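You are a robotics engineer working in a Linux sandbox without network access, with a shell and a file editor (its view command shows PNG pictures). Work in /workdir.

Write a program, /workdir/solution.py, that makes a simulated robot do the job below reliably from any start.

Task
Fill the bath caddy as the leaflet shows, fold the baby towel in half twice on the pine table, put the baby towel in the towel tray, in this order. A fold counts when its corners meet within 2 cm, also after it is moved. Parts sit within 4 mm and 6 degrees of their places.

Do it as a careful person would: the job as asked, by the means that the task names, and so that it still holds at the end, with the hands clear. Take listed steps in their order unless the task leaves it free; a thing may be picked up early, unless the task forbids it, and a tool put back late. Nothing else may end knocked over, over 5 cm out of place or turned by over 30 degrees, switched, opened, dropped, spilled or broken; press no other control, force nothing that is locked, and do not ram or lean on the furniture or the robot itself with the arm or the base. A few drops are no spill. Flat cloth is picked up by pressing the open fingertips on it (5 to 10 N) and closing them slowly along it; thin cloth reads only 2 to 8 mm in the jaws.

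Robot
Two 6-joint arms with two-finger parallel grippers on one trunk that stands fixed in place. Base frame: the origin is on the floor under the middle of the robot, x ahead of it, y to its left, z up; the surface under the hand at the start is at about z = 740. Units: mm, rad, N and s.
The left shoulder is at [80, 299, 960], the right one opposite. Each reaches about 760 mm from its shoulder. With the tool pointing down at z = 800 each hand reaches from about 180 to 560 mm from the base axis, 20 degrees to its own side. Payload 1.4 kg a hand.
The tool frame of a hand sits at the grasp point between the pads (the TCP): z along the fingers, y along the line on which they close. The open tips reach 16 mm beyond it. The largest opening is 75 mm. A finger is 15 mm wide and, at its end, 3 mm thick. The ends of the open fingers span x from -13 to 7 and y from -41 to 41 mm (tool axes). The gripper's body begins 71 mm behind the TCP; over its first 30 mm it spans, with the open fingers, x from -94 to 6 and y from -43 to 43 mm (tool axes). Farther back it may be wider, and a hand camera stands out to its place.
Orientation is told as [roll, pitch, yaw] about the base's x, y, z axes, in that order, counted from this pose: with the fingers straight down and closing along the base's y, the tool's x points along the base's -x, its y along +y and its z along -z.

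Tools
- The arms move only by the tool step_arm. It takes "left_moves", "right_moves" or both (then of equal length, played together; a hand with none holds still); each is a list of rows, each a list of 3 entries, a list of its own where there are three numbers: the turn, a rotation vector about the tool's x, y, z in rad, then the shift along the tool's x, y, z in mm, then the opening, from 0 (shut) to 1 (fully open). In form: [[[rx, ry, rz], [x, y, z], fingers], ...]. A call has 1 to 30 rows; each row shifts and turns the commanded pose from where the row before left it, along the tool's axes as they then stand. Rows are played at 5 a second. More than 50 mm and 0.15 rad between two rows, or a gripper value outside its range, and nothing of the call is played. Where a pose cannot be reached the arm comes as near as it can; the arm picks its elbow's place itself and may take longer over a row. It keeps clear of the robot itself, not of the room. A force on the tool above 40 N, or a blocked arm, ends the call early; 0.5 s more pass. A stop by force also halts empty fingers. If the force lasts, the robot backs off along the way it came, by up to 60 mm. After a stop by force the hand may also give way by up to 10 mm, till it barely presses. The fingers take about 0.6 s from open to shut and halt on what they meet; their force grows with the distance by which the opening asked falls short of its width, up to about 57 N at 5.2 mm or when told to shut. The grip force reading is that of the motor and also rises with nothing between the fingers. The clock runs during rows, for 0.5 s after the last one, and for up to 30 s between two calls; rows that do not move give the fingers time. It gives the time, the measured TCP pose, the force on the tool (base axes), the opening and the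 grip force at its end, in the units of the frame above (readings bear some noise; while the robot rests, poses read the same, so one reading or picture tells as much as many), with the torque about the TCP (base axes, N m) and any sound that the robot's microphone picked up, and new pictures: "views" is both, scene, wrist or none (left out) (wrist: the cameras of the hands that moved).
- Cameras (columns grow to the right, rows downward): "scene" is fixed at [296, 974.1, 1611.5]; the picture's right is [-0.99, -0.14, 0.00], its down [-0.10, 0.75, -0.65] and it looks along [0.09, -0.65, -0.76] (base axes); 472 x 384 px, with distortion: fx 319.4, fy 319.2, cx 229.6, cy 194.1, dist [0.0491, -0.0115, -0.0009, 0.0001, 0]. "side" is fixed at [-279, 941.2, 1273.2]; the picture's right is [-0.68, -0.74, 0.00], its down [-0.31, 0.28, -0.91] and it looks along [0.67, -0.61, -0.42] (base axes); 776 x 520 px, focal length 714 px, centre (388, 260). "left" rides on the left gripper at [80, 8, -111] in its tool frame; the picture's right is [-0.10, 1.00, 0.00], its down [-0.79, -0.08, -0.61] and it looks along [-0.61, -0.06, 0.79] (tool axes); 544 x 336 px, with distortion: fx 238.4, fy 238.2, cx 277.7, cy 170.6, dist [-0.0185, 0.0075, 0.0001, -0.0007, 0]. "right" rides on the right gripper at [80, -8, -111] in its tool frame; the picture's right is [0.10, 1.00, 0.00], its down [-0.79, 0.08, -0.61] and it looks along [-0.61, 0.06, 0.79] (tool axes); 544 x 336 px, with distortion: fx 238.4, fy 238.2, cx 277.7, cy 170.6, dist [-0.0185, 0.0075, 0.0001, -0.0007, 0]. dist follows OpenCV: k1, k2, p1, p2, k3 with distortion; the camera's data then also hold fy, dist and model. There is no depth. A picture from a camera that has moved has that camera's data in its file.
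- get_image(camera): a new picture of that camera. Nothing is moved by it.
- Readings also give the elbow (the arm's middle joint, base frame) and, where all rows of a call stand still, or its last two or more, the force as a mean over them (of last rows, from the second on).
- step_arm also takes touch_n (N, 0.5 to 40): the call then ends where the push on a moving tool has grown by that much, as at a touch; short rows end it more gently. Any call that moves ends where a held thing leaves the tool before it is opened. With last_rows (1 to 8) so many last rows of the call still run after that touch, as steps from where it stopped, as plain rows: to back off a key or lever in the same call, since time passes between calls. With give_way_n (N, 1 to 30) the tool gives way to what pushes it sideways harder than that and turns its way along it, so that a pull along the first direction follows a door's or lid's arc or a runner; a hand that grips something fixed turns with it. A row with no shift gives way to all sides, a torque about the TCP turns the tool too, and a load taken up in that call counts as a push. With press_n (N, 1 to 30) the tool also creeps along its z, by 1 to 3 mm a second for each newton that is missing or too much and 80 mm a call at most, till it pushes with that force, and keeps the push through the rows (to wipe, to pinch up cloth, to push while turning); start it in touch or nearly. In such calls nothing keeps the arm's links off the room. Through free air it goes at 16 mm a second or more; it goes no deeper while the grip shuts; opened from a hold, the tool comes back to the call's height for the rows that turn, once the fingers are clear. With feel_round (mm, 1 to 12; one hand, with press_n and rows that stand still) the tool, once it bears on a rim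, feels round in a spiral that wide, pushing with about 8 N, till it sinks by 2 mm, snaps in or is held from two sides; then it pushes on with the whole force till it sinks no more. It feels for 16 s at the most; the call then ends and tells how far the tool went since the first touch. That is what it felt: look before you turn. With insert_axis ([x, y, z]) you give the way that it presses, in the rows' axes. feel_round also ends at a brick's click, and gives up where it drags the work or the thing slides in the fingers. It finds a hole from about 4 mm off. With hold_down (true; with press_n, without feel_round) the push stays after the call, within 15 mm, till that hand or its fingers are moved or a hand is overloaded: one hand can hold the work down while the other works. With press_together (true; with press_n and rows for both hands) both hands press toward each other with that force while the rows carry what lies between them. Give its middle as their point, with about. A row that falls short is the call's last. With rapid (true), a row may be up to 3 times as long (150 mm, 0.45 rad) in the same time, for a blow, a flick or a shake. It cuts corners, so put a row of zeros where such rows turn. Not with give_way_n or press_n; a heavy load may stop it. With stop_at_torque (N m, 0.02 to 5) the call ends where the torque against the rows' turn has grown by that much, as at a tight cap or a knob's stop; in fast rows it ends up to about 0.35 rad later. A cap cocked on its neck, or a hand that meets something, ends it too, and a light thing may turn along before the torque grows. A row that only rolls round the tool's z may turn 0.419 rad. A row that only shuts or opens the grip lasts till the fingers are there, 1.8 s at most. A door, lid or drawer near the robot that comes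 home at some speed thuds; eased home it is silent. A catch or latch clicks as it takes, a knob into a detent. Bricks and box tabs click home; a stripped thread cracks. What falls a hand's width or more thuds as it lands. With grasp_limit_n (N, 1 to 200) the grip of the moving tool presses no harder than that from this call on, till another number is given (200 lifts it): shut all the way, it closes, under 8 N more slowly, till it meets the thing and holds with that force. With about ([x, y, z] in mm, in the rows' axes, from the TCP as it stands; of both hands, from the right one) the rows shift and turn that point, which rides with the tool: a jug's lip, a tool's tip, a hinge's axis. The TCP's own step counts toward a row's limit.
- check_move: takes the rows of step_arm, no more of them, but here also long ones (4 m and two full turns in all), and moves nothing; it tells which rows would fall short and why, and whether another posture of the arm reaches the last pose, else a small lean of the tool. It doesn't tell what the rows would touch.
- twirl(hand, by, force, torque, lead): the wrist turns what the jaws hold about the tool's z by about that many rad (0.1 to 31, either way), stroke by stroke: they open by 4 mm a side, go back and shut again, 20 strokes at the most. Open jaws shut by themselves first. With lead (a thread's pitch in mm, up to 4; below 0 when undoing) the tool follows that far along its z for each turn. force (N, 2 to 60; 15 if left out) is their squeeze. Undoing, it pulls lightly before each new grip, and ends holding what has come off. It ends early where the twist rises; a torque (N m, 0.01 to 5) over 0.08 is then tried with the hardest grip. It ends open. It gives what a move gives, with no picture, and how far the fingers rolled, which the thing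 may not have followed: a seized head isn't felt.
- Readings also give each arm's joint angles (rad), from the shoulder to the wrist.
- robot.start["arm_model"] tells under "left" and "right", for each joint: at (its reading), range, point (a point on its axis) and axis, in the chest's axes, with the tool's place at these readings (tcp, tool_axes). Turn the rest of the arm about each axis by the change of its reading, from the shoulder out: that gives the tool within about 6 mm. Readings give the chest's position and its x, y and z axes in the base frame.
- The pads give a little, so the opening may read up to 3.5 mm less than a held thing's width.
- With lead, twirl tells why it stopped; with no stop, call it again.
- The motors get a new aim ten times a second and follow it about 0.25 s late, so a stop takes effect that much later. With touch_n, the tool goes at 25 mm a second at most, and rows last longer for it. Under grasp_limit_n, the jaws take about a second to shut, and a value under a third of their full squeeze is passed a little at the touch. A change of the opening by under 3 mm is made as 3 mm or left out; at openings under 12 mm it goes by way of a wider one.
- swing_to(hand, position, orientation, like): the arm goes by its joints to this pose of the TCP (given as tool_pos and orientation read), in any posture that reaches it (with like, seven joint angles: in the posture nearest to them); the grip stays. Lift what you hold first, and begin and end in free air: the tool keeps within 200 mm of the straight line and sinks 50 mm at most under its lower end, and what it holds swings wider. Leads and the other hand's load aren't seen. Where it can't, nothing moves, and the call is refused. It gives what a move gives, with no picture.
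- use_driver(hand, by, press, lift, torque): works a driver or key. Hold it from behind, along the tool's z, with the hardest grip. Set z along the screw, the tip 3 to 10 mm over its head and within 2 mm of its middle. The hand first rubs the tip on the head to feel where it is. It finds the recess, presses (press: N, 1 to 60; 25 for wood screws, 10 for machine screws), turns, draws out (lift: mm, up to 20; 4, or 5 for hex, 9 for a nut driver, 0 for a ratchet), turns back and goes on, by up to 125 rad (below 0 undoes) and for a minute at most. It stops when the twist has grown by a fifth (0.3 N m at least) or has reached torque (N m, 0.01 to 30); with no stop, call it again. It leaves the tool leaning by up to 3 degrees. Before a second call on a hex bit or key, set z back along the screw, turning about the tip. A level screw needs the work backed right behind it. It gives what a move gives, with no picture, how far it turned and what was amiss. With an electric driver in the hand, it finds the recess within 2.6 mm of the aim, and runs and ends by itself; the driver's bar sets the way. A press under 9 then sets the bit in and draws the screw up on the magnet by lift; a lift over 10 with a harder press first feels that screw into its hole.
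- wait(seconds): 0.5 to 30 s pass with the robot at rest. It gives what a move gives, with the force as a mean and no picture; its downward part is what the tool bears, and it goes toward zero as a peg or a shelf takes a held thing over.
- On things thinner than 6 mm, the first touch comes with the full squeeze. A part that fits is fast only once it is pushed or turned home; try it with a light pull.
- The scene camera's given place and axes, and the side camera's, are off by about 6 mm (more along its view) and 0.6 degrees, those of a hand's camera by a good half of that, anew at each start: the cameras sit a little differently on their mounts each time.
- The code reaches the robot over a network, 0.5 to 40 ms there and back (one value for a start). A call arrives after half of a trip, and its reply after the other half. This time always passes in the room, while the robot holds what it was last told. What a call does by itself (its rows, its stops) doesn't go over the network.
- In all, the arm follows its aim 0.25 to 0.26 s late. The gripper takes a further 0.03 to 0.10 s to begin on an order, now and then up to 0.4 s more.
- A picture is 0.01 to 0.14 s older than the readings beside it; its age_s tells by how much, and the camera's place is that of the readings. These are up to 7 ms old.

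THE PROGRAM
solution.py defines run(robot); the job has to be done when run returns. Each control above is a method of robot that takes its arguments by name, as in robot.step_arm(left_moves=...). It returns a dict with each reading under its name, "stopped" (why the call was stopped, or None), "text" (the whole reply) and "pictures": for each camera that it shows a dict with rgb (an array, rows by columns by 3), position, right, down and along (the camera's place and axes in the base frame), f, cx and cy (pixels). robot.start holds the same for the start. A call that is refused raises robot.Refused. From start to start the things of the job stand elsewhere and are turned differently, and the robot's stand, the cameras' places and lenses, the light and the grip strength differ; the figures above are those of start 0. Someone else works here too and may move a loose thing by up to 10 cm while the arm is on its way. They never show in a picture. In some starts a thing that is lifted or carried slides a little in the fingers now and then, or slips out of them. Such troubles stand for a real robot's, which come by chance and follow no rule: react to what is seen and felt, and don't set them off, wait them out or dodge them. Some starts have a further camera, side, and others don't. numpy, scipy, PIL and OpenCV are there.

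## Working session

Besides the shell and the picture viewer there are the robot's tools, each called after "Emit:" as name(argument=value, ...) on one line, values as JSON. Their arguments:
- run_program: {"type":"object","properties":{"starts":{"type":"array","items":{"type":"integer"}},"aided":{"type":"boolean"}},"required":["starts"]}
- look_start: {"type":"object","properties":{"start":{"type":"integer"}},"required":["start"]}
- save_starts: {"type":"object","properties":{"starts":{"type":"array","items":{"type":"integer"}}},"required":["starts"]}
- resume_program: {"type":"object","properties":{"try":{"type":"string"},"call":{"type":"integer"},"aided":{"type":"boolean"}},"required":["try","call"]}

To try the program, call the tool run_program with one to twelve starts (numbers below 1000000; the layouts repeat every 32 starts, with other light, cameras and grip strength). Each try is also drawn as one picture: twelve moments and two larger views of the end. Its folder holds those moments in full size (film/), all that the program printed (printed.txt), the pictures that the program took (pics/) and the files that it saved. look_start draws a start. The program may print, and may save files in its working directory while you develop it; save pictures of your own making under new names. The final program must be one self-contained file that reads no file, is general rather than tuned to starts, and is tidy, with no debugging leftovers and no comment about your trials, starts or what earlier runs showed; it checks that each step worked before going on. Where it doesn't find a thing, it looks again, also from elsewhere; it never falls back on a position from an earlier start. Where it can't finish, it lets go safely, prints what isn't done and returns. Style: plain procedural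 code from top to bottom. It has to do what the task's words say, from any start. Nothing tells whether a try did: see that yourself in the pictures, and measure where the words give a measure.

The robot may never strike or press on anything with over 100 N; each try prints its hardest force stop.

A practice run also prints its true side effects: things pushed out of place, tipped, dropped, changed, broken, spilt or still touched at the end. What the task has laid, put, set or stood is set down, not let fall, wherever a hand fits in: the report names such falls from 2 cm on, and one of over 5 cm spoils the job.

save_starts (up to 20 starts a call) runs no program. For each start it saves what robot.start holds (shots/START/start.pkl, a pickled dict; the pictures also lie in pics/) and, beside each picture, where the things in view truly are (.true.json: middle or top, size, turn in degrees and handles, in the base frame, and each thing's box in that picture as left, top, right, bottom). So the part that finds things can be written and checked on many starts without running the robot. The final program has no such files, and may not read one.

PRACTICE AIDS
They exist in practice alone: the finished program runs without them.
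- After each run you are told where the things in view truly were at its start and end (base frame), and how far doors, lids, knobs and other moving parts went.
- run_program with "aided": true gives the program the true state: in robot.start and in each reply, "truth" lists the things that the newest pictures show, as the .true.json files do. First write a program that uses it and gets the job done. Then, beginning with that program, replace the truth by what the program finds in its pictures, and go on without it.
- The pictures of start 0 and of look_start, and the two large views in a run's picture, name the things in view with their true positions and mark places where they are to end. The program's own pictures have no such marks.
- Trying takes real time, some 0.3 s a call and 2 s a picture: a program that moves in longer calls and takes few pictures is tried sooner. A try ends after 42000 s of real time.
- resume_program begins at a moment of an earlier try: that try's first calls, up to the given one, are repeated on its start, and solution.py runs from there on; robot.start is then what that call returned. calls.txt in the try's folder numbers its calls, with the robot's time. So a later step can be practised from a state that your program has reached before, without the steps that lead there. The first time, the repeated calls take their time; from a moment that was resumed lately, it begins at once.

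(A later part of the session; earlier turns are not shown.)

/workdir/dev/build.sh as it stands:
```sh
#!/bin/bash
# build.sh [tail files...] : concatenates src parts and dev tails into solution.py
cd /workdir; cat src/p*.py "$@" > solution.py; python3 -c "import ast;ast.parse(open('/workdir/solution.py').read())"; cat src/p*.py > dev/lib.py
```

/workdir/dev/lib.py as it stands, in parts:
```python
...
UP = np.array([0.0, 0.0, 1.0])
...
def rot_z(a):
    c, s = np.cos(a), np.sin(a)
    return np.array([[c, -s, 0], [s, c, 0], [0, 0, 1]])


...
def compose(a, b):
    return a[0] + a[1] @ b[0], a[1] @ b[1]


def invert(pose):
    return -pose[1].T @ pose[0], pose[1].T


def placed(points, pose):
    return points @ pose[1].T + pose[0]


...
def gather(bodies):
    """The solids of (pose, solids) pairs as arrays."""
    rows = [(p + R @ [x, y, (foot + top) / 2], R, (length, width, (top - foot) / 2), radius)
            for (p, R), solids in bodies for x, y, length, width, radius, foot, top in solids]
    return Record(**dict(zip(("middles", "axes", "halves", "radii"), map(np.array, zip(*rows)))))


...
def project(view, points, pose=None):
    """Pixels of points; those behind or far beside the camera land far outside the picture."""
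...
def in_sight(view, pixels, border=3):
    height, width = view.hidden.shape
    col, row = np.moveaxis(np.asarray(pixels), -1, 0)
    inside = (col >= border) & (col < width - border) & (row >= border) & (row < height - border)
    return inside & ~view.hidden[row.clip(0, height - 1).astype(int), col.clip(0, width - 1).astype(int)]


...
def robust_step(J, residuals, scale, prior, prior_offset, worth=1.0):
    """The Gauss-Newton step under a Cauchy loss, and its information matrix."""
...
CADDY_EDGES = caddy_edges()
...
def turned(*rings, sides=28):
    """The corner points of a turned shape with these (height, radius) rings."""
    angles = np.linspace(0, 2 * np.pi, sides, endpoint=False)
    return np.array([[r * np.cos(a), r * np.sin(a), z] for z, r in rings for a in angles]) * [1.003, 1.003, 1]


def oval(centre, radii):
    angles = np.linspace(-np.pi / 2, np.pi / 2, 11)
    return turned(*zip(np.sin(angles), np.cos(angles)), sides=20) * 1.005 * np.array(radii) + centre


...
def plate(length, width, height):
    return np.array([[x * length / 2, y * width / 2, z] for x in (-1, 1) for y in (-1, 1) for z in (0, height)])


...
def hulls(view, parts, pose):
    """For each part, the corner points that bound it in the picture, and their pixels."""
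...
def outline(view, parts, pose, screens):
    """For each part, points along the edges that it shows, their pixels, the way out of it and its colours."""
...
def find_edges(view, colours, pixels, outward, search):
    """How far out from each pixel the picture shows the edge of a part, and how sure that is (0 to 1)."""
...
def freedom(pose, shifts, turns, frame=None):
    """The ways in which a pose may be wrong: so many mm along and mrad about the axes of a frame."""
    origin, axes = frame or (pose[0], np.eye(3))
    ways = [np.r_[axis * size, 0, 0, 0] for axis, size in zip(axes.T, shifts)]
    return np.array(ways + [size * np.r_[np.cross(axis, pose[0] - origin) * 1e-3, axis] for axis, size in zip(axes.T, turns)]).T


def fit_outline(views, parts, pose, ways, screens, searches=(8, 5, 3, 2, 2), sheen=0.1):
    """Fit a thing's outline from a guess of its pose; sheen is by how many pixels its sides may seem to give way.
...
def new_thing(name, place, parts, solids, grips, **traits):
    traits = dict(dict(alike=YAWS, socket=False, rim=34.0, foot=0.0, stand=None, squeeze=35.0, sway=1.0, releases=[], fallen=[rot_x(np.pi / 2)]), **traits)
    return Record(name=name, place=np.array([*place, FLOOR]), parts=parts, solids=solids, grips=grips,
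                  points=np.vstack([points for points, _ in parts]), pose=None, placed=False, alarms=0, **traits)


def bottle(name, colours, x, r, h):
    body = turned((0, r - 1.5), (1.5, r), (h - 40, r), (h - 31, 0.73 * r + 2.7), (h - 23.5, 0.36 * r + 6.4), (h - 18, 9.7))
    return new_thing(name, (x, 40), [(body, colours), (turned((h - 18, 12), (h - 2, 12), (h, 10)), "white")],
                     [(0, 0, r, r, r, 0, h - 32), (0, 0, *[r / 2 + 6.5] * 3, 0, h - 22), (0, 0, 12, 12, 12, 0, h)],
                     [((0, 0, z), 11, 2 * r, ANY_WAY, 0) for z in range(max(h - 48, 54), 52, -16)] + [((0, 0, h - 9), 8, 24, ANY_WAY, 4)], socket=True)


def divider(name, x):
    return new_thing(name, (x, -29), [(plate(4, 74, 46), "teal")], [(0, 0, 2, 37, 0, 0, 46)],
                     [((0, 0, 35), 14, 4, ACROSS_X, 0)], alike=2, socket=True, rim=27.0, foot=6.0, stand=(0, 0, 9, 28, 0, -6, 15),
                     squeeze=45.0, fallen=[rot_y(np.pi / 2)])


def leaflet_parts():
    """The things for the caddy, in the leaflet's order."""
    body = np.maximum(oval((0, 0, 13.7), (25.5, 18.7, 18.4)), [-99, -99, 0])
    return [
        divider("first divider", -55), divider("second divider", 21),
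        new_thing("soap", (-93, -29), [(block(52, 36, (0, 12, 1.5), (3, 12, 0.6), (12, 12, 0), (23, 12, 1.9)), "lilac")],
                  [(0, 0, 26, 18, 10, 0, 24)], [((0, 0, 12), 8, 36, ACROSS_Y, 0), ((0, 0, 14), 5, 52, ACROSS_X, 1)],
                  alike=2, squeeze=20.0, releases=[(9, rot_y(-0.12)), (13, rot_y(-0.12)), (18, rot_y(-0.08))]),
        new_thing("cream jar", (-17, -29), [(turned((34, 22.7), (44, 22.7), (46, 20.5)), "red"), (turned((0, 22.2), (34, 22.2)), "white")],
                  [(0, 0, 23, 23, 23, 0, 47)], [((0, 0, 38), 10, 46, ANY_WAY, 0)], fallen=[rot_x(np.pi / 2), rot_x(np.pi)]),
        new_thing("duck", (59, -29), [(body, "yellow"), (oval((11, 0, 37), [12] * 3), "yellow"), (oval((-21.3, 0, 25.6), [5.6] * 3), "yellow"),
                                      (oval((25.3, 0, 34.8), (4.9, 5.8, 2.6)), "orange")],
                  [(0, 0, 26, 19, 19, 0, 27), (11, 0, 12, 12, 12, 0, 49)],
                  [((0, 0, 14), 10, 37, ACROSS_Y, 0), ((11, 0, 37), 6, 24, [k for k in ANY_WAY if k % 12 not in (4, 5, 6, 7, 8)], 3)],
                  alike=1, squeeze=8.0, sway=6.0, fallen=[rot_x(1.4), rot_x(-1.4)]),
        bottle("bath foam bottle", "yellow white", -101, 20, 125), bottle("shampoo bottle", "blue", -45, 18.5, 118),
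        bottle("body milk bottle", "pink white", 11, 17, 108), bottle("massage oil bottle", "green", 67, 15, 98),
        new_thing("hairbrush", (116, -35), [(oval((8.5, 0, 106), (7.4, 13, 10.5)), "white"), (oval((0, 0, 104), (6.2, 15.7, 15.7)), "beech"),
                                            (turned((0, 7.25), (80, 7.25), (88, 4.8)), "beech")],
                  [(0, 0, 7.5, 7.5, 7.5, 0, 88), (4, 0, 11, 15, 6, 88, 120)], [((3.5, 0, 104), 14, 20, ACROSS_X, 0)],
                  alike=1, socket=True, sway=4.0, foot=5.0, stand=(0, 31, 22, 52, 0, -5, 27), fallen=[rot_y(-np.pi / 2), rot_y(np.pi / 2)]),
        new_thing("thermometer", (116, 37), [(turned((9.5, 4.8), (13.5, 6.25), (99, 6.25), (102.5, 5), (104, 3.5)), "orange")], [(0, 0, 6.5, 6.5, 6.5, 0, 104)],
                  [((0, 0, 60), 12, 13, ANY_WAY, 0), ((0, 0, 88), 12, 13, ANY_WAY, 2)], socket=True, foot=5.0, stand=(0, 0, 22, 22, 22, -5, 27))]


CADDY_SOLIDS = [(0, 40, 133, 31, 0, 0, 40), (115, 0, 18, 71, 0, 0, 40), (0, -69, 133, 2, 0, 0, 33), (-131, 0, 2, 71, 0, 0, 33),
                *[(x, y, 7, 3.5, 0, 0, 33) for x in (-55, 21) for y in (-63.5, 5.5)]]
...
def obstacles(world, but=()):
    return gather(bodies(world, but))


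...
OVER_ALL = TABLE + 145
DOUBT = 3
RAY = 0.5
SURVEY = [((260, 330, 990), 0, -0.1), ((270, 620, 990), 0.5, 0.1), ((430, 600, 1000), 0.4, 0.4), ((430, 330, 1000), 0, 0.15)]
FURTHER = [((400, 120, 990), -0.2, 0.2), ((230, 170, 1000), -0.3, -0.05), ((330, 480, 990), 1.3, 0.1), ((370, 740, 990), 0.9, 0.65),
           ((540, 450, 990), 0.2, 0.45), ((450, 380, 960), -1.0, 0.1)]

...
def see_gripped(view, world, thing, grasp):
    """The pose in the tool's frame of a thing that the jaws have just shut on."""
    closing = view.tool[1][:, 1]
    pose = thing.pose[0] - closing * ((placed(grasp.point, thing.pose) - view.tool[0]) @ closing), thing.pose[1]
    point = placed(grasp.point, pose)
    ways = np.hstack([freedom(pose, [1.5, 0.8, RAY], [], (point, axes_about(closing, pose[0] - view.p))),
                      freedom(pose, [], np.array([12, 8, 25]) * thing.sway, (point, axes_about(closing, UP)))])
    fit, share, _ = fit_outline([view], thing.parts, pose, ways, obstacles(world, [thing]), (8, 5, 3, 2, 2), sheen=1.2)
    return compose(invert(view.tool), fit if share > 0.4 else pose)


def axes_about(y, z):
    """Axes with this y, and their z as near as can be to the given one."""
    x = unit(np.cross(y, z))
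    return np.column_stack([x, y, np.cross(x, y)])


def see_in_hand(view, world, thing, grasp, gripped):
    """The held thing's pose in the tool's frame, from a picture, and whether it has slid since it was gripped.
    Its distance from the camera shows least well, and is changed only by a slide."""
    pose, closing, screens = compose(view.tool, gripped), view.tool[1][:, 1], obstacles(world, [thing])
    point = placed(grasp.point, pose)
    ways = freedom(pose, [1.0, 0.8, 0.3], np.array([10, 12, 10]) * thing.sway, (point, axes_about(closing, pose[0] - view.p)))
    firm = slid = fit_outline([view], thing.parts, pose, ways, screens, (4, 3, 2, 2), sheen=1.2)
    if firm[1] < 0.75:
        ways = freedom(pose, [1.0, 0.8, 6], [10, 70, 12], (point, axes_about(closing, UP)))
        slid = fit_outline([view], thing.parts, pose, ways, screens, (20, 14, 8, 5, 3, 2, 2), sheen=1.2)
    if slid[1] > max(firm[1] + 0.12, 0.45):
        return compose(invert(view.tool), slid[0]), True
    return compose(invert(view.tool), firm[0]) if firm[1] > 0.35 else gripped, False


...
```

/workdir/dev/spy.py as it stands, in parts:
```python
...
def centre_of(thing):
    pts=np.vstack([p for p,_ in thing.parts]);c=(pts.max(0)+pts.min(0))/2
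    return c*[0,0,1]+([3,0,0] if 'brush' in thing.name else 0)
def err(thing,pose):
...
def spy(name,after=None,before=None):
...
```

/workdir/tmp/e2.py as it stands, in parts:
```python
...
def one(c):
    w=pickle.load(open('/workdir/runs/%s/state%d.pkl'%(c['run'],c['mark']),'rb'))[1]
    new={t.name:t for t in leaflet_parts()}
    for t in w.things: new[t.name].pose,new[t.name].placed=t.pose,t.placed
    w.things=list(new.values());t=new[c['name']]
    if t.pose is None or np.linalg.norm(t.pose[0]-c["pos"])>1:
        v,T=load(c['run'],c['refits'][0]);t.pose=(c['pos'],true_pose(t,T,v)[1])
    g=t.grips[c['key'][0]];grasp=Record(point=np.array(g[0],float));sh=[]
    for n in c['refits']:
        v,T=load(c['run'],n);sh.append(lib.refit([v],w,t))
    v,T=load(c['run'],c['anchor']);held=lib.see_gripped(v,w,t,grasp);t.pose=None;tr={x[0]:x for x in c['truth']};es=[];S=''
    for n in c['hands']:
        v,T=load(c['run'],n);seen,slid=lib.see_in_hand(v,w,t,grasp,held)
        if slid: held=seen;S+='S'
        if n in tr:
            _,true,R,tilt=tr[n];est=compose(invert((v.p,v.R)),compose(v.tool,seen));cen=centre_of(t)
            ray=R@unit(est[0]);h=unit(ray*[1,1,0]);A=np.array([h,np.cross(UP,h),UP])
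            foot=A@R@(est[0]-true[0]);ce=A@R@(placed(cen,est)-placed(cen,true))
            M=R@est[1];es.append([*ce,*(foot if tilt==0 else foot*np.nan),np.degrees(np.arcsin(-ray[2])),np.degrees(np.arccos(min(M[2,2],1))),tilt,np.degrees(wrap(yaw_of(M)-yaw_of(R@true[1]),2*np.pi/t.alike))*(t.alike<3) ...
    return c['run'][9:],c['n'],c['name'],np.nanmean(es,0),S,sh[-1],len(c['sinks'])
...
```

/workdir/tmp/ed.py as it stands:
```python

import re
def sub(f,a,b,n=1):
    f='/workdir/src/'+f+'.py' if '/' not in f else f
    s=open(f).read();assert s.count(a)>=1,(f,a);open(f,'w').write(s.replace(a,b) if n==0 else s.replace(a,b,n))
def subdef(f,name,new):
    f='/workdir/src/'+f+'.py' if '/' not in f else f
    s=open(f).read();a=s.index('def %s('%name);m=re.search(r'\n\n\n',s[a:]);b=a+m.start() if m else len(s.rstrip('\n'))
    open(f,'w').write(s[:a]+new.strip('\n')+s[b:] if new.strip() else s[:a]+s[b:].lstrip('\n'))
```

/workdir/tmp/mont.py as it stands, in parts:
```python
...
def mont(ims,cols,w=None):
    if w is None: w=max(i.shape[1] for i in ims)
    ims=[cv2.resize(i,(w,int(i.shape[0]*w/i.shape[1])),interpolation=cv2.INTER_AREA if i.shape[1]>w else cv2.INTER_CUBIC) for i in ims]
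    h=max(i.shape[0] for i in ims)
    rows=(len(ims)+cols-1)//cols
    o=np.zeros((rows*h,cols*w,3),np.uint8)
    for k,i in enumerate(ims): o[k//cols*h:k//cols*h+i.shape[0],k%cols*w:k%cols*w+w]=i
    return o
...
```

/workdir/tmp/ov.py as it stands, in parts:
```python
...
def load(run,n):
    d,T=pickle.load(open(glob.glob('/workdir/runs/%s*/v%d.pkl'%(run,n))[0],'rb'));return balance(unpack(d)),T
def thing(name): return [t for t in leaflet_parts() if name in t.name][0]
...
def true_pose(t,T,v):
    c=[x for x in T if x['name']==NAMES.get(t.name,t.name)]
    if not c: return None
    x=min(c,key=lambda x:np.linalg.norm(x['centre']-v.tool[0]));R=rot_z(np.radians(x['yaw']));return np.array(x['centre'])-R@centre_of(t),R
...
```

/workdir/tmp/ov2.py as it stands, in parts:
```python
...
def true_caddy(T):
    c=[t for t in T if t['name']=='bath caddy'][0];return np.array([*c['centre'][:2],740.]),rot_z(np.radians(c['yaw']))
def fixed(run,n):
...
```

```bash
cd /workdir/tmp && cat > e6.py <<'E'
from e2 import *
ims=[]
for a in sys.argv[1:]:
    s,n=a.split(':');c=[c for c in picks if c['run']=='050_start'+s and c['n']==int(n)][0];t=thing(c['name']);n=c['hands'][-1]
    v,T,k=fixed(c['run'],n);p=true_pose(t,T,v);cad=true_caddy(T);z=5
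    im=cv2.resize(v.rgb[...,::-1],None,fx=z,fy=z,interpolation=cv2.INTER_CUBIC)
    for q in project(v,placed(CADDY_EDGES[0],cad)): cv2.circle(im,np.int32((q+.5)*z-.5).tolist(),2,(255,0,0),-1)
    for pts,px,out,col in outline(v,t.parts,p,None):
        for q in px: cv2.circle(im,np.int32((q+.5)*z-.5).tolist(),2,(0,0,255),-1)
    cc=project(v,p[0])[0]*z;ims.append(cv2.getRectSubPix(im,(750,520),(float(cc[0]),float(max(cc[1],260)))))
cv2.imwrite('a.png',mont(ims,2,750))
E
python3 e6.py 8:607 10:650 11:692 9:484
```

```text
(no output)
```

View /workdir/tmp/a.png

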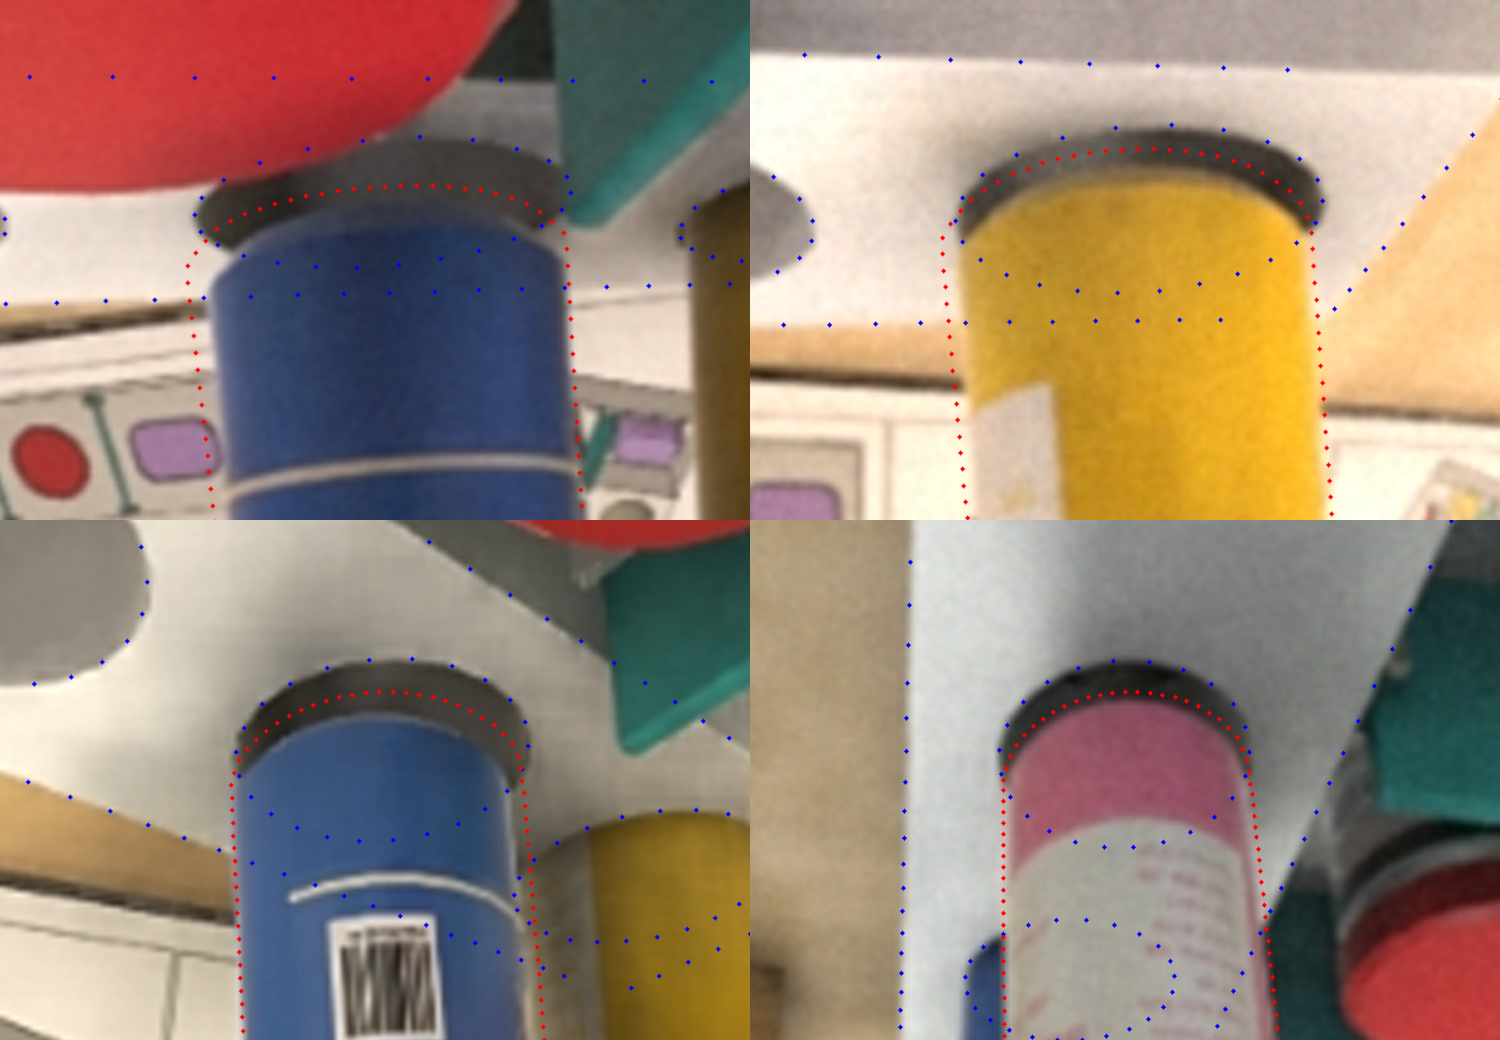

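```bash
cd /workdir/tmp && cat > e7.py <<'E'
from e2 import *
def four(f):
    run=f.split('/')[-2];n=int(f.split('/v')[-1][:-4]);v,T,k=fixed(run,n);out=[]
    if k<90: return out
    for t in leaflet_parts():
        if 'bottle' not in t.name and 'jar' not in t.name: continue
        x=[x for x in T if x['name']==t.name]
        if not x or x[0]['tilt']>0: continue
        p=true_pose(t,T,v);d=np.linalg.norm(p[0]-v.p);held=x[0]['foot_top_z'][0]>750
        if d>300: continue
        sc=gather([(true_caddy(T),CADDY_SOLIDS)]) if abs(x[0]['foot_top_z'][0]-740)<2 else None
        for pts,px,o,col in outline(v,t.parts,p,sc):
            if not len(px): continue
            found,sure=find_edges(v,col,px,o,7);w=placed(pts,p);dist=(w-v.p)@v.R[:,2]
            radial=(pts*[1,1,0])@p[1].T;radial/=np.linalg.norm(radial,axis=1)[:,None];toward=(radial*((v.p-w)*[1,1,0])).sum(1)/np.linalg.norm((v.p-w)[:,:2],axis=1)
            for i in np.flatnonzero(sure>.45):
                if held or sc is not None or pts[i,2]>45: out.append((t.name,held,pts[i,2],found[i]*dist[i]/238,toward[i],found[i],np.degrees(np.arcsin((v.p-w[i])[2]/np.linalg.norm(v.p-w[i])))))
    return out
fs=[f for f in sorted(glob.glob('/workdir/runs/050_start*/v*.pkl'))][::2]
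with Pool(2) as p: R=sum(p.map(four,fs),[])
pickle.dump(R,open('prof.pkl','wb'))
for name in sorted({r[0] for r in R}):
  for held in (0,1):
    a=np.array([r[2:] for r in R if r[0]==name and r[1]==held])
    if not len(a): continue
    side=np.abs(a[:,2])<.45;s='%-10s %d side'%(name[:10],held)
    for lo in (2,10,20,35,50,65,80,100):
        m=side&(a[:,0]>=lo)&(a[:,0]<lo+(8 if lo==2 else 15));s+=' %5.1f'%np.median(a[m,1]) if m.sum()>15 else '     -'
    s+=' foot'
    for lo in (10,25,40,55):
        m=(a[:,2]>.7)&(a[:,0]<2)&(a[:,4]>lo)&(a[:,4]<lo+15);s+=' %5.1f'%np.median(a[m,1]) if m.sum()>15 else '     -'
    print(s)
v,T=load('050_start8',638);print([(x['name'],x['size']) for x in T if 'bottle' in x['name']])
E
time python3 e7.py
```

```text
bath foam  0 side  -0.2  -0.8  -0.5  -0.9  -0.4  -0.3   0.2  -0.0 foot     -  -2.8     -     -
bath foam  1 side  -1.3  -1.5  -1.2  -1.5  -1.5     -     -     - foot     -  -2.3     -     -
body milk  0 side  -1.0  -1.0  -1.0  -0.9  -0.6   0.1  -0.1   0.2 foot     -  -2.4  -0.7  -0.1
body milk  1 side     -  -0.3  -0.1     -     -     -     -     - foot     -     -     -     -
cream jar  0 side   0.0  -1.6  -0.1  -0.1     -     -     -     - foot     -  -1.6  -1.6  -0.8
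cream jar  1 side   0.2   0.1  -0.4   1.9     -     -     -     - foot     -     -  -2.0  -0.7
massage oi 0 side  -0.5  -0.7  -0.6  -0.5  -0.3  -0.6  -0.1     - foot     -     -  -0.6  -0.7
massage oi 1 side     -  -0.3  -0.2     -     -     -     -     - foot     -     -     -     -
shampoo bo 0 side  -0.7  -1.2  -0.5  -0.9  -0.9  -0.5   0.3   0.2 foot     -  -0.1  -1.1     -
shampoo bo 1 side  -1.3  -0.9  -0.9  -1.0  -0.9     -     -   1.6 foot     -  -1.8     -     -
[('bath foam bottle', [40.0, 40.0, 125.0]), ('shampoo bottle', [37.0, 37.0, 118.0]), ('body milk bottle', [34.0, 34.0, 108.0]), ('massage oil bottle', [30.0, 30.0, 98.0])]
real	0m15.102s
user	0m28.026s
sys	0m0.900s
```

```bash
cd /workdir/tmp && python3 - <<'E'
from ed import *
sub('p4_things','body = turned((0, r - 1.5), (1.5, r), (h - 40, r), (h - 31','body = turned((2.7, 0.955 * r), (h - 40, 0.965 * r), (h - 31')
sub('p4_things','turned((0, 22.2), (34, 22.2))','turned((1.8, 22.1), (34, 22.1))')
sub('p6_caddy','sheen=1.2','sheen=SHEEN',0)
sub('p6_caddy','[1.0, 0.8, 0.3], np','[1.0, 0.8, RAY2], np')
sub('p6_caddy','RAY = 0.5\n','RAY = 0.5\nRAY2 = 0.3\nSHEEN = 1.2\n')
for f in ('/workdir/tmp/ov.py','/workdir/dev/spy.py'):
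    sub(f,"c=(pts.max(0)+pts.min(0))/2\n","c=pts.max(0)/2+(0.5 if 'jar' in thing.name else 0)\n")
E
../dev/build.sh; python3 e1.py; cat > e8.py <<'E'
from e2 import *
import warnings;warnings.simplefilter('ignore')
def four(f):
    run=f.split('/')[-2];n=int(f.split('/v')[-1][:-4]);v,T,k=fixed(run,n);out=[]
    if k<110: return out
    t=thing('first')
    for x in T:
        if x['name']!='caddy divider' or x['tilt']>0: continue
        R=rot_z(np.radians(x['yaw']));p=(np.array(x['centre'])-23*UP,R)
        if np.linalg.norm(p[0]-v.p)>280: continue
        eye=placed(v.p,invert(p))
        for pts,px,o,col in outline(v,t.parts,p,gather([(true_caddy(T),CADDY_SOLIDS)])):
            if not len(px): continue
            found,sure=find_edges(v,col,px,o,6);dist=(placed(pts,p)-v.p)@v.R[:,2]
            for i in np.flatnonzero(sure>.45):
                q=pts[i];kind=('top' if q[2]>45.9 else 'bot' if q[2]<.1 else 'end')+('' if .1<q[2]<45.9 else 'L' if abs(q[1])<36.9 else 'S')+('near' if (q[1]*eye[1]>0 if abs(q[1])>36.9 else q[0]*eye[0]>0) else 'far')
                out.append((kind,x['foot_top_z'][0]>750,abs(eye[0])<20,found[i]*dist[i]/238))
    return out
with Pool(2) as p: R=sum(p.map(four,sorted(glob.glob('/workdir/runs/050_start*/v*.pkl'))[::2]),[])
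for k in sorted({r[:3] for r in R}):
    a=[r[3] for r in R if r[:3]==k]
    if len(a)>8: print(*k,len(a),np.median(a).round(1))
for lib.SHEEN,lib.RAY2 in ((1.2,.3),(.5,.3),(.5,1.5),(.2,1.5)): run('%s %s'%(lib.SHEEN,lib.RAY2),sel=['bottle','jar'])
E
python3 e8.py
```

```text
103
botLnear False False 1718 -1.0
botSnear False False 13 -0.4
botSnear False True 20 -0.4
botSnear True True 54 -0.9
endfar False False 755 -0.5
endnear False False 722 -0.4
endnear False True 473 0.2
endnear True True 643 -0.2
topLfar False False 5727 -0.3
topLfar False True 1018 -0.6
topLfar True True 162 -0.3
topLnear False False 44 -0.9
topLnear False True 1010 0.8
topLnear True True 173 0.3
topSfar False False 312 -0.6
topSfar False True 76 -0.7
topSnear False False 113 -0.4
1.2 0.3 jar 13 mean [-0.  -0.1  1.1] rms [0.8 0.4 1.5] max [1.4 0.9 3.1] tilt 1.1 yaw 0.0 slid 0
1.2 0.3 bottle 38 mean [ 0.7  0.  -0.3] rms [1.5 0.6 1. ] max [3.4 1.4 4. ] tilt 5.2 yaw 0.0 slid 2
0.5 0.3 jar 13 mean [-0.  -0.1  1.1] rms [0.8 0.4 1.5] max [1.4 0.9 3.1] tilt 1.1 yaw 0.0 slid 0
0.5 0.3 bottle 38 mean [ 0.7  0.  -0.3] rms [1.5 0.6 0.7] max [3.3 1.4 1.9] tilt 2.0 yaw 0.0 slid 2
0.5 1.5 jar 13 mean [-0.3 -0.1  1.3] rms [0.8 0.4 1.5] max [1.8 0.9 2.5] tilt 1.0 yaw 0.0 slid 0
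0.5 1.5 bottle 38 mean [ 0.7  0.  -0.3] rms [1.4 0.6 0.7] max [3.2 1.4 1.8] tilt 2.0 yaw 0.0 slid 2
0.2 1.5 jar 13 mean [-0.3 -0.1  1.3] rms [0.8 0.4 1.5] max [1.8 0.9 2.5] tilt 1.0 yaw 0.0 slid 0
0.2 1.5 bottle 38 mean [ 0.8  0.  -0.4] rms [1.5 0.6 0.9] max [3.2 1.4 1.9] tilt 1.8 yaw 0.0 slid 2
```

```bash
cd /workdir/tmp && python3 - <<'E'
from ed import *
sub('p4_things','turned((1.8, 22.1)','turned((1.4, 22.1)')
sub('p4_things','[(plate(4, 74, 46), "teal")]','[(plate(4, 73.2, 44.7) + 0.9 * UP, "teal")]')
sub('p4_things','turned((0, 7.25), (80, 7.25)','turned((1, 7.1), (80, 7.25)')
sub('p6_caddy','RAY2 = 0.3\nSHEEN = 1.2','RAY2 = 1.0\nSHEEN = 0.5')
E
../dev/build.sh; cat > e9.py <<'E'
from e2 import *
import warnings;warnings.simplefilter('ignore')
run('d3',2.1)
lib.DOUBT=2;run('d2')
E
python3 e9.py
```

```text
d3 divider 16 mean [ 0.9  0.3 -1.3] rms [2.  0.6 2.5] max [6.9 1.4 7. ] tilt 0.9 yaw 1.1 slid 0
d3 soap 7 mean [-0.8 -0.3 -0.2] rms [1.  0.5 1.1] max [1.6 0.8 2. ] tilt 0.6 yaw 0.3 slid 0
d3 jar 13 mean [ 0.2 -0.1  1. ] rms [0.5 0.4 1.3] max [1.  0.9 2.1] tilt 0.8 yaw 0.0 slid 0
d3 duck 12 mean [-0.   0.3  0.2] rms [1.2 0.7 0.5] max [2.6 1.5 1. ] tilt 4.4 yaw 9.0 slid 0
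d3 bottle 38 mean [ 0.7  0.  -0.3] rms [1.4 0.6 0.7] max [3.2 1.4 1.8] tilt 2.0 yaw 0.0 slid 2
d3 brush 10 mean [-1.  -0.1  1.4] rms [2.3 0.5 2.9] max [5.4 1.3 4.7] tilt 2.2 yaw 6.0 slid 0
d3 therm 7 mean [-0.4  0.3 -0.2] rms [0.9 0.7 0.9] max [1.6 1.6 1.3] tilt 1.7 yaw 0.0 slid 0
10 332 bath foam  [ 3.2  0.3 -1.2  0.6  0.3 -1.1 19.6  1.2  0.5  0. ] S 0.67 23
10 650 bath foam  [ 3.1  0.1 -0.8  2.7  0.5 -0.9 23.5  1.3  0.5  0. ]  0.69 12
11 409 duck [-2.6  1.5  1.   nan  nan  nan 45.   4.8  1.   1.6]  0.97 1
12 1230 hairbrush [-5.4  0.1  4.7  nan  nan  nan 52.5  1.2  1.5 -0. ]  0.73 1
23 121 second div [ 6.9  0.  -7.   nan  nan  nan 54.8  0.8  1.   0.6]  0.9 45
23 1355 hairbrush [ 2.2 -0.5 -4.7  nan  nan  nan 65.7  3.7  4.  -6. ]  0.51 41
23 1836 hairbrush [ 1.8 -1.3 -0.4  nan  nan  nan 65.9  2.9  4.   0.7]  0.52 2
8 442 bath foam  [ 2.9  0.4 -1.1  2.3  0.5 -1.3 24.2  1.4  1.   0. ]  0.59 9
8 607 shampoo bo [ 2.8  0.7 -0.5  2.6  0.9 -0.8 15.8  0.4  0.5  0. ]  0.71 23
8 967 shampoo bo [ 2.6  0.9 -0.3  nan  nan  nan 16.2  1.   1.   0. ]  0.75 25
8 1298 shampoo bo [ 3.2  0.9 -0.5  nan  nan  nan 16.4  1.5  1.5  0. ]  0.73 23
8 1612 shampoo bo [ 2.7 -0.  -0.3  nan  nan  nan 16.3  1.3  1.5  0. ]  0.69 23
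8 2343 hairbrush [-2.7  0.2  3.1  nan  nan  nan 60.2  1.8  1.5 -1.2]  0.49 6
d2 divider 16 mean [ 1.   0.3 -1.4] rms [2.  0.5 2.5] max [7.  1.3 7.1] tilt 1.0 yaw 1.1 slid 0
d2 soap 7 mean [-0.8 -0.3 -0.2] rms [1.  0.5 1.1] max [1.5 0.8 2. ] tilt 0.6 yaw 0.4 slid 0
d2 jar 13 mean [ 0.2 -0.1  1. ] rms [0.6 0.4 1.3] max [1.  0.9 2.2] tilt 0.8 yaw 0.0 slid 0
d2 duck 12 mean [0.1 0.3 0.1] rms [1.2 0.7 0.6] max [2.5 1.5 0.9] tilt 4.3 yaw 9.0 slid 0
d2 bottle 38 mean [ 0.8  0.  -0.3] rms [1.5 0.6 0.7] max [3.1 1.4 1.9] tilt 0.8 yaw 0.0 slid 1
d2 brush 10 mean [-0.5 -0.1  1. ] rms [2.  0.5 2.4] max [4.9 1.3 4.9] tilt 1.9 yaw 5.3 slid 1
d2 therm 7 mean [-0.1  0.3 -0.4] rms [0.9 0.7 0.8] max [1.3 1.6 1.2] tilt 1.7 yaw 0.0 slid 0
```

```bash
cd /workdir/tmp && cat > e10.py <<'E'
from e2 import *
def four(f):
    run=f.split('/')[-2];n=int(f.split('/v')[-1][:-4]);v,T=load(run,n);x=[x for x in T if 'hairbrush' in x['name']]
    if not x or x[0]['tilt']>0 or x[0]['foot_top_z'][0]>748: return
    t=thing('brush');p=true_pose(t,T,v);c=placed(np.array([0,0,100.]),p)
    if np.linalg.norm(c-v.p)>230 or not in_sight(v,project(v,c),30)[0]: return
    v,T,k=fixed(run,n)
    if k>110: return run,n,placed(v.p,invert((c,p[1])))
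with Pool(2) as p: R=[r for r in p.map(four,sorted(glob.glob('/workdir/runs/050_start*/v*.pkl'))) if r]
ch=[R[0]]
while len(ch)<24: ch.append(max(R,key=lambda r:min(np.linalg.norm(r[2]-c[2]) for c in ch)))
pickle.dump(ch,open('brv.pkl','wb'));print(len(R))
ims=[]
for run,n,e in ch[:12]:
    v,T,k=fixed(run,n);t=thing('brush');p=true_pose(t,T,v);z=int(np.linalg.norm(e)/30)
    im=cv2.resize(v.rgb[...,::-1],None,fx=z,fy=z,interpolation=cv2.INTER_CUBIC)
    for pts,px,out,col in outline(v,t.parts,p,None):
        for q in px: cv2.circle(im,np.int32((q+.5)*z-.5).tolist(),1,(255,0,0),-1)
    cc=project(v,placed(np.array([0,0,92.]),p))[0]*z;ims.append(cv2.getRectSubPix(im,(380,400),(float(cc[0]),float(cc[1]))))
cv2.imwrite('a.png',mont(ims,6,250))
E
python3 e10.py
```

```text
42
```

View /workdir/tmp/a.png

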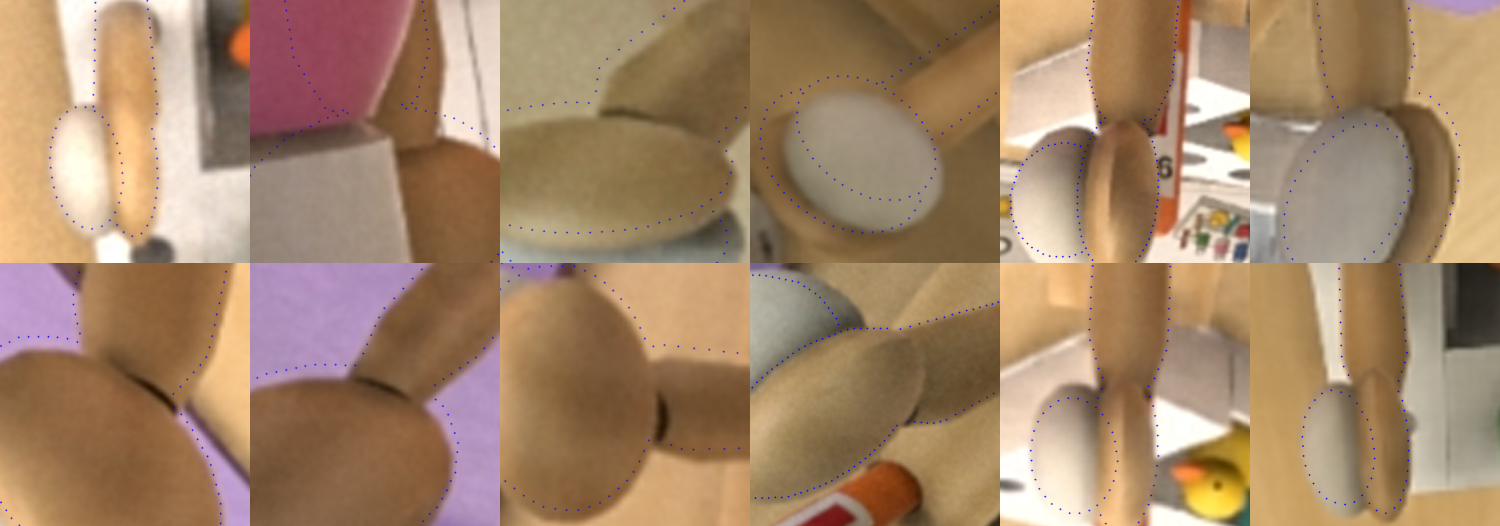

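```bash
cd /workdir/tmp && cat > e11.py <<'E'
from e2 import *
ch=pickle.load(open('brv.pkl','rb'));V=[]
for run,n,e in ch:
    v,T,k=fixed(run,n);V.append([v,true_pose(thing('brush'),T,v)])
def parts(x): return [(oval((x[0],0,x[1]),x[2:5]),'white'),(oval((0,0,x[5]),x[6:9]),'beech'),(turned((1,x[9]),(x[10],x[9]),(89,x[11])),'beech')]
x=np.array([8,104,7,11.5,12.5,104,6.3,14,16,7.1,80,4.8])
for it in range(7):
    J=[];r=[];W=[];sh=[]
    for v,p0 in V:
        p,s,_=fit_outline([v],parts(x),p0,freedom(p0,[.7,.7,.5],[5,5,15]),None,(4,3,2));sh.append(s)
        O=outline(v,parts(x),p,None);H=[hulls(v,parts(x+d),p) for d in np.vstack([0*x,.2*np.eye(12)])]
        for k,(pts,px,out,col) in enumerate(O):
            if not len(px): continue
            found,sure=find_edges(v,col,px,out,4 if it<3 else 2)
            D=np.array([[cv2.pointPolygonTest(np.float32(h[k][1]),q,True) for h in H] for q in px.tolist()])
            J.append((D[:,1:]-D[:,:1])/.2);r.append(-found);W.append(sure)
    step=robust_step(np.vstack(J),np.concatenate(r),1.,np.eye(12),0*x,np.concatenate(W))[0];x=x+step;print(x.round(1),np.mean(sh).round(2))
E
python3 e11.py
```

```text
[  8.  105.2   7.8  12.3  13.6 104.7   6.   15.6  15.6   7.3  79.5   5.2] 0.42
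[  8.2 105.1   7.9  13.6  13.6 104.7   6.   15.8  15.8   7.3  78.9   5.3] 0.6
[  8.1 105.    8.1  13.9  13.9 104.8   6.   15.8  15.9   7.3  78.8   5.3] 0.72
[  8.1 105.    8.2  13.9  13.9 104.9   6.   15.9  16.    7.3  78.7   5.3] 0.73
[  8.1 105.    8.2  13.9  14.  104.9   6.   15.9  16.    7.3  78.6   5.3] 0.73
[  8.1 105.1   8.2  13.9  14.  105.    6.   15.9  16.    7.3  78.6   5.3] 0.73
[  8.1 105.1   8.2  13.9  14.  105.    6.   15.9  16.    7.3  78.6   5.3] 0.73
```

```bash
cd /workdir/tmp && python3 - <<'E'
from ed import *
sub('p4_things','(oval((8.5, 0, 106), (7.4, 13, 10.5)), "white"), (oval((0, 0, 104), (6.2, 15.7, 15.7)), "beech")','(oval((8.1, 0, 105), (8.1, 14, 14)), "white"), (oval((0, 0, 105), (6, 16, 16)), "beech")')
sub('p4_things','turned((1, 7.1), (80, 7.25), (88, 4.8))','turned((1, 7.2), (79, 7.3), (89, 5.3))')
sub('p4_things','((3.5, 0, 104), 14, 20,','((4, 0, 104), 14, 20,')
sub('p6_caddy','DOUBT = 3','DOUBT = 2')
for f in ('/workdir/tmp/ov.py','/workdir/dev/spy.py'):
    sub(f,"(0.5 if 'jar' in thing.name else 0)","(0.5 if 'jar' in thing.name else -.5 if 'brush' in thing.name else .2 if 'divider' in thing.name else 0)")
E
../dev/build.sh; python3 e1.py; cat > e9.py <<'E'
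from e2 import *
import warnings;warnings.simplefilter('ignore')
r=run('d2',0.01,['brush','duck'])
E
python3 e9.py
```

```text
103
d2 duck 12 mean [0.1 0.3 0.1] rms [1.2 0.7 0.6] max [2.5 1.5 0.9] tilt 4.3 yaw 9.0 slid 0
d2 brush 10 mean [0.7 0.  0.5] rms [1.6 0.3 1.8] max [3.3 0.7 3.5] tilt 1.0 yaw 11.9 slid 1
10 281 duck [ 0.7  0.2 -0.4  nan  nan  nan 56.8  1.5  1.   0.4]  0.93 2
10 1029 hairbrush [ 3.3 -0.1 -3.5  nan  nan  nan 66.5  0.9  1.   1.5]  0.73 1
11 409 duck [-2.5  1.5  0.9  nan  nan  nan 45.   4.7  1.   1.5]  0.97 1
11 453 duck [ 1.8 -0.3 -0.4  nan  nan  nan 35.6  3.5  2.  -8. ]  None 1
11 515 duck [-1.6  0.2  0.2 -1.  -0.8 -0.1 40.5  3.2  0.5 -1.5]  0.83 1
11 561 duck [-0.2  0.1 -0.4  nan  nan  nan 46.3  2.   1.5  3.5]  0.87 1
11 1448 hairbrush [  0.3   0.4  -0.2   nan   nan   nan  55.5   1.    1.  -11.9]  0.67 3
12 615 duck [ 0.4  0.3  0.3  0.8  0.6  0.2 52.8  1.2  0.5  0.2]  0.95 4
12 1230 hairbrush [-2.3 -0.   2.2  nan  nan  nan 52.5  0.7  1.5  2.6]  0.7 1
23 1023 duck [-0.5  0.1  0.9  nan  nan  nan 52.7  1.4  1.  -0.7]  0.97 1
23 1355 hairbrush [ 1.8 -0.  -0.6  nan  nan  nan 65.7  3.9  4.   3.2]  0.5 41
23 1836 hairbrush [ 0.6 -0.7  1.2  nan  nan  nan 65.9  3.8  4.  -1.6] S 0.55 2
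35 241 duck [-0.3  0.9  0.7 -0.3  1.   0.7 52.5  0.3  0.   0.2]  0.99 1
35 629 hairbrush [ 1.8  0.1  0.9  nan  nan  nan 59.3  0.9  1.  -0.5]  0.68 3
6 361 duck [ 1.3  1.3 -0.6 -0.4  0.1 -0.7 53.   4.8  0.5  9. ]  0.97 1
6 625 hairbrush [-0.1 -0.1  1.8  0.3  0.4  1.5 58.5  0.7  0.5  1.3]  0.9 1
8 399 duck [ 1.7 -0.2 -0.7  nan  nan  nan 68.7  1.8  6.   6.3]  0.9 1
8 2042 hairbrush [ 1.2  0.1 -0.   nan  nan  nan 54.   5.3  5.   1.7]  0.8 23
8 2343 hairbrush [ 0.3  0.3  0.9  nan  nan  nan 60.3  1.2  1.5 -2. ]  0.7 6
9 269 duck [ 0.4 -0.4  0.2  nan  nan  nan 64.5  3.2  2.  -3.4]  0.96 1
9 314 duck [ 0.4  0.1  0.4  nan  nan  nan 59.   5.1  1.  -8.3]  0.96 1
9 586 hairbrush [ 0.2  0.1  2.6  nan  nan  nan 62.7  2.5  3.5 -4.2]  0.56 3
```

```bash
cd /workdir/tmp && python3 - <<'E'
from ed import *
sub('p4_things','sway=1.0','sway=(12, 8, 25)')
sub('p4_things','sway=6.0','sway=(16, 16, 150)')
sub('p4_things','sway=4.0','sway=(50, 25, 25)')
subdef('p6_caddy','see_gripped','''
def hand_freedom(view, pose, grasp, shifts, turns):
    """How a held thing's pose may be wrong: across the jaws, between them and away from the camera,
    and turned about the gripped point sideways, about the closing line and about the upright."""
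    point, closing = placed(grasp.point, pose), view.tool[1][:, 1]
    return np.hstack([freedom(pose, shifts, [], (point, axes_about(closing, pose[0] - view.p))),
                      freedom(pose, [], turns, (point, axes_about(closing, UP)))])


def see_gripped(view, world, thing, grasp):
    """The pose in the tool's frame of a thing that the jaws have just shut on."""
    closing = view.tool[1][:, 1]
    pose = thing.pose[0] - closing * ((placed(grasp.point, thing.pose) - view.tool[0]) @ closing), thing.pose[1]
    ways = hand_freedom(view, pose, grasp, [1.5, 0.8, RAY], thing.sway)
    fit, share, _ = fit_outline([view], thing.parts, pose, ways, obstacles(world, [thing]), (8, 5, 3, 2, 2), sheen=SHEEN)
    return compose(invert(view.tool), fit if share > 0.4 else pose)
''')
sub('p6_caddy','''    point = placed(grasp.point, pose)
    ways = freedom(pose, [1.0, 0.8, RAY2], np.array([10, 12, 10]) * thing.sway, (point, axes_about(closing, pose[0] - view.p)))
    firm = slid = fit_outline([view], thing.parts, pose, ways, screens, (4, 3, 2, 2), sheen=SHEEN)
    if firm[1] < 0.75:
        ways = freedom(pose, [1.0, 0.8, 6], [10, 70, 12], (point, axes_about(closing, UP)))
''','''    ways = hand_freedom(view, pose, grasp, [1.0, 0.8, RAY2], np.multiply(thing.sway, (1, 1.5, 0.4)))
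    firm = slid = fit_outline([view], thing.parts, pose, ways, screens, (5, 3, 2, 2), sheen=SHEEN)
    if firm[1] < 0.75:
        ways = freedom(pose, [1.0, 0.8, 6], np.maximum(thing.sway, (0, 70, 0)), (placed(grasp.point, pose), axes_about(closing, UP)))
''')
E
../dev/build.sh; cat > e9.py <<'E'
from e2 import *
import warnings;warnings.simplefilter('ignore')
r=run('d2',2.5)
for x in r:
    if abs(x[3][9])>3.5: print(x[:3],x[3].round(1))
E
python3 e9.py
```

```text
d2 divider 16 mean [ 1.   0.3 -1.4] rms [2.  0.5 2.5] max [7.1 1.3 7.1] tilt 0.9 yaw 1.1 slid 0
d2 soap 7 mean [-0.8 -0.3 -0.2] rms [1.  0.5 1.1] max [1.5 0.8 2. ] tilt 0.5 yaw 0.4 slid 0
d2 jar 13 mean [ 0.2 -0.1  1. ] rms [0.6 0.4 1.3] max [1.  0.9 2.2] tilt 0.8 yaw 0.0 slid 0
d2 duck 12 mean [0.  0.4 0.2] rms [1.4 0.9 0.7] max [3.5 2.7 1.6] tilt 5.3 yaw 8.3 slid 1
d2 bottle 38 mean [ 0.8  0.  -0.4] rms [1.5 0.6 0.7] max [3.1 1.4 1.9] tilt 2.7 yaw 0.0 slid 1
d2 brush 10 mean [0.7 0.  0.4] rms [1.5 0.3 1.8] max [3.3 0.7 3.6] tilt 0.9 yaw 11.0 slid 0
d2 therm 7 mean [-0.1  0.3 -0.4] rms [0.9 0.7 0.8] max [1.3 1.6 1.2] tilt 1.7 yaw 0.0 slid 0
10 332 bath foam  [ 2.7  0.3 -1.   0.7  0.3 -1.1 19.6  1.2  0.5  0. ]  0.66 23
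10 650 bath foam  [ 3.1  0.2 -0.8  2.8  0.5 -1.  23.5  1.2  0.5  0. ]  0.7 12
10 885 body milk  [ 2.5  0.2 -1.9  1.  -0.  -1.9 37.1  0.8  0.5  0. ]  0.61 1
10 1029 hairbrush [ 3.3 -0.1 -3.6  nan  nan  nan 66.5  0.9  1.  -0.5]  0.73 1
11 409 duck [-3.5  2.7  1.6  nan  nan  nan 45.4  0.6  1.  -8.3]  0.97 1
23 121 second div [ 7.1  0.  -7.1  nan  nan  nan 54.8  0.9  1.   0.6]  0.9 45
8 442 bath foam  [ 2.9  0.5 -1.1  2.3  0.6 -1.3 24.3  1.5  1.   0. ]  0.59 9
8 607 shampoo bo [ 2.9  0.7 -0.5  2.4  0.9 -0.8 15.9  0.4  0.5  0. ]  0.71 23
8 967 shampoo bo [ 2.7  0.9 -0.4  nan  nan  nan 16.2  1.   1.   0. ]  0.74 25
8 1298 shampoo bo [ 3.   0.8 -0.4  nan  nan  nan 16.3  1.2  1.5  0. ]  0.73 23
8 1612 shampoo bo [ 3.  -0.  -0.3  nan  nan  nan 16.3  1.1  1.5  0. ]  0.7 23
('11', 409, 'duck') [-3.5  2.7  1.6  nan  nan  nan 45.4  0.6  1.  -8.3]
('11', 453, 'duck') [ 1.8 -0.1 -0.4  nan  nan  nan 35.6  2.1  2.  -7. ]
('11', 515, 'duck') [-1.9 -0.2  0.6 -2.3 -0.1  0.5 40.5  0.9  0.5  4.1]
('11', 1448, 'hairbrush') [  0.3   0.4  -0.2   nan   nan   nan  55.5   1.    1.  -11. ]
('23', 1355, 'hairbrush') [ 1.5 -0.1 -1.   nan  nan  nan 65.7  4.1  4.   4.1]
('23', 1836, 'hairbrush') [ 0.8 -0.7  0.7  nan  nan  nan 65.9  3.8  4.  -4.4]
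('6', 361, 'duck') [ 0.9  1.3 -0.4 -0.3  1.  -0.5 53.   2.6  0.5  7.3]
('8', 399, 'duck') [ 1.8 -0.  -0.8  nan  nan  nan 68.8  0.7  6.   7.2]
('8', 2343, 'hairbrush') [ 0.3  0.3  0.9  nan  nan  nan 60.3  1.1  1.5 -3.7]
('9', 314, 'duck') [ 0.3 -0.2  0.4  nan  nan  nan 59.2  2.1  1.  -5.3]
```

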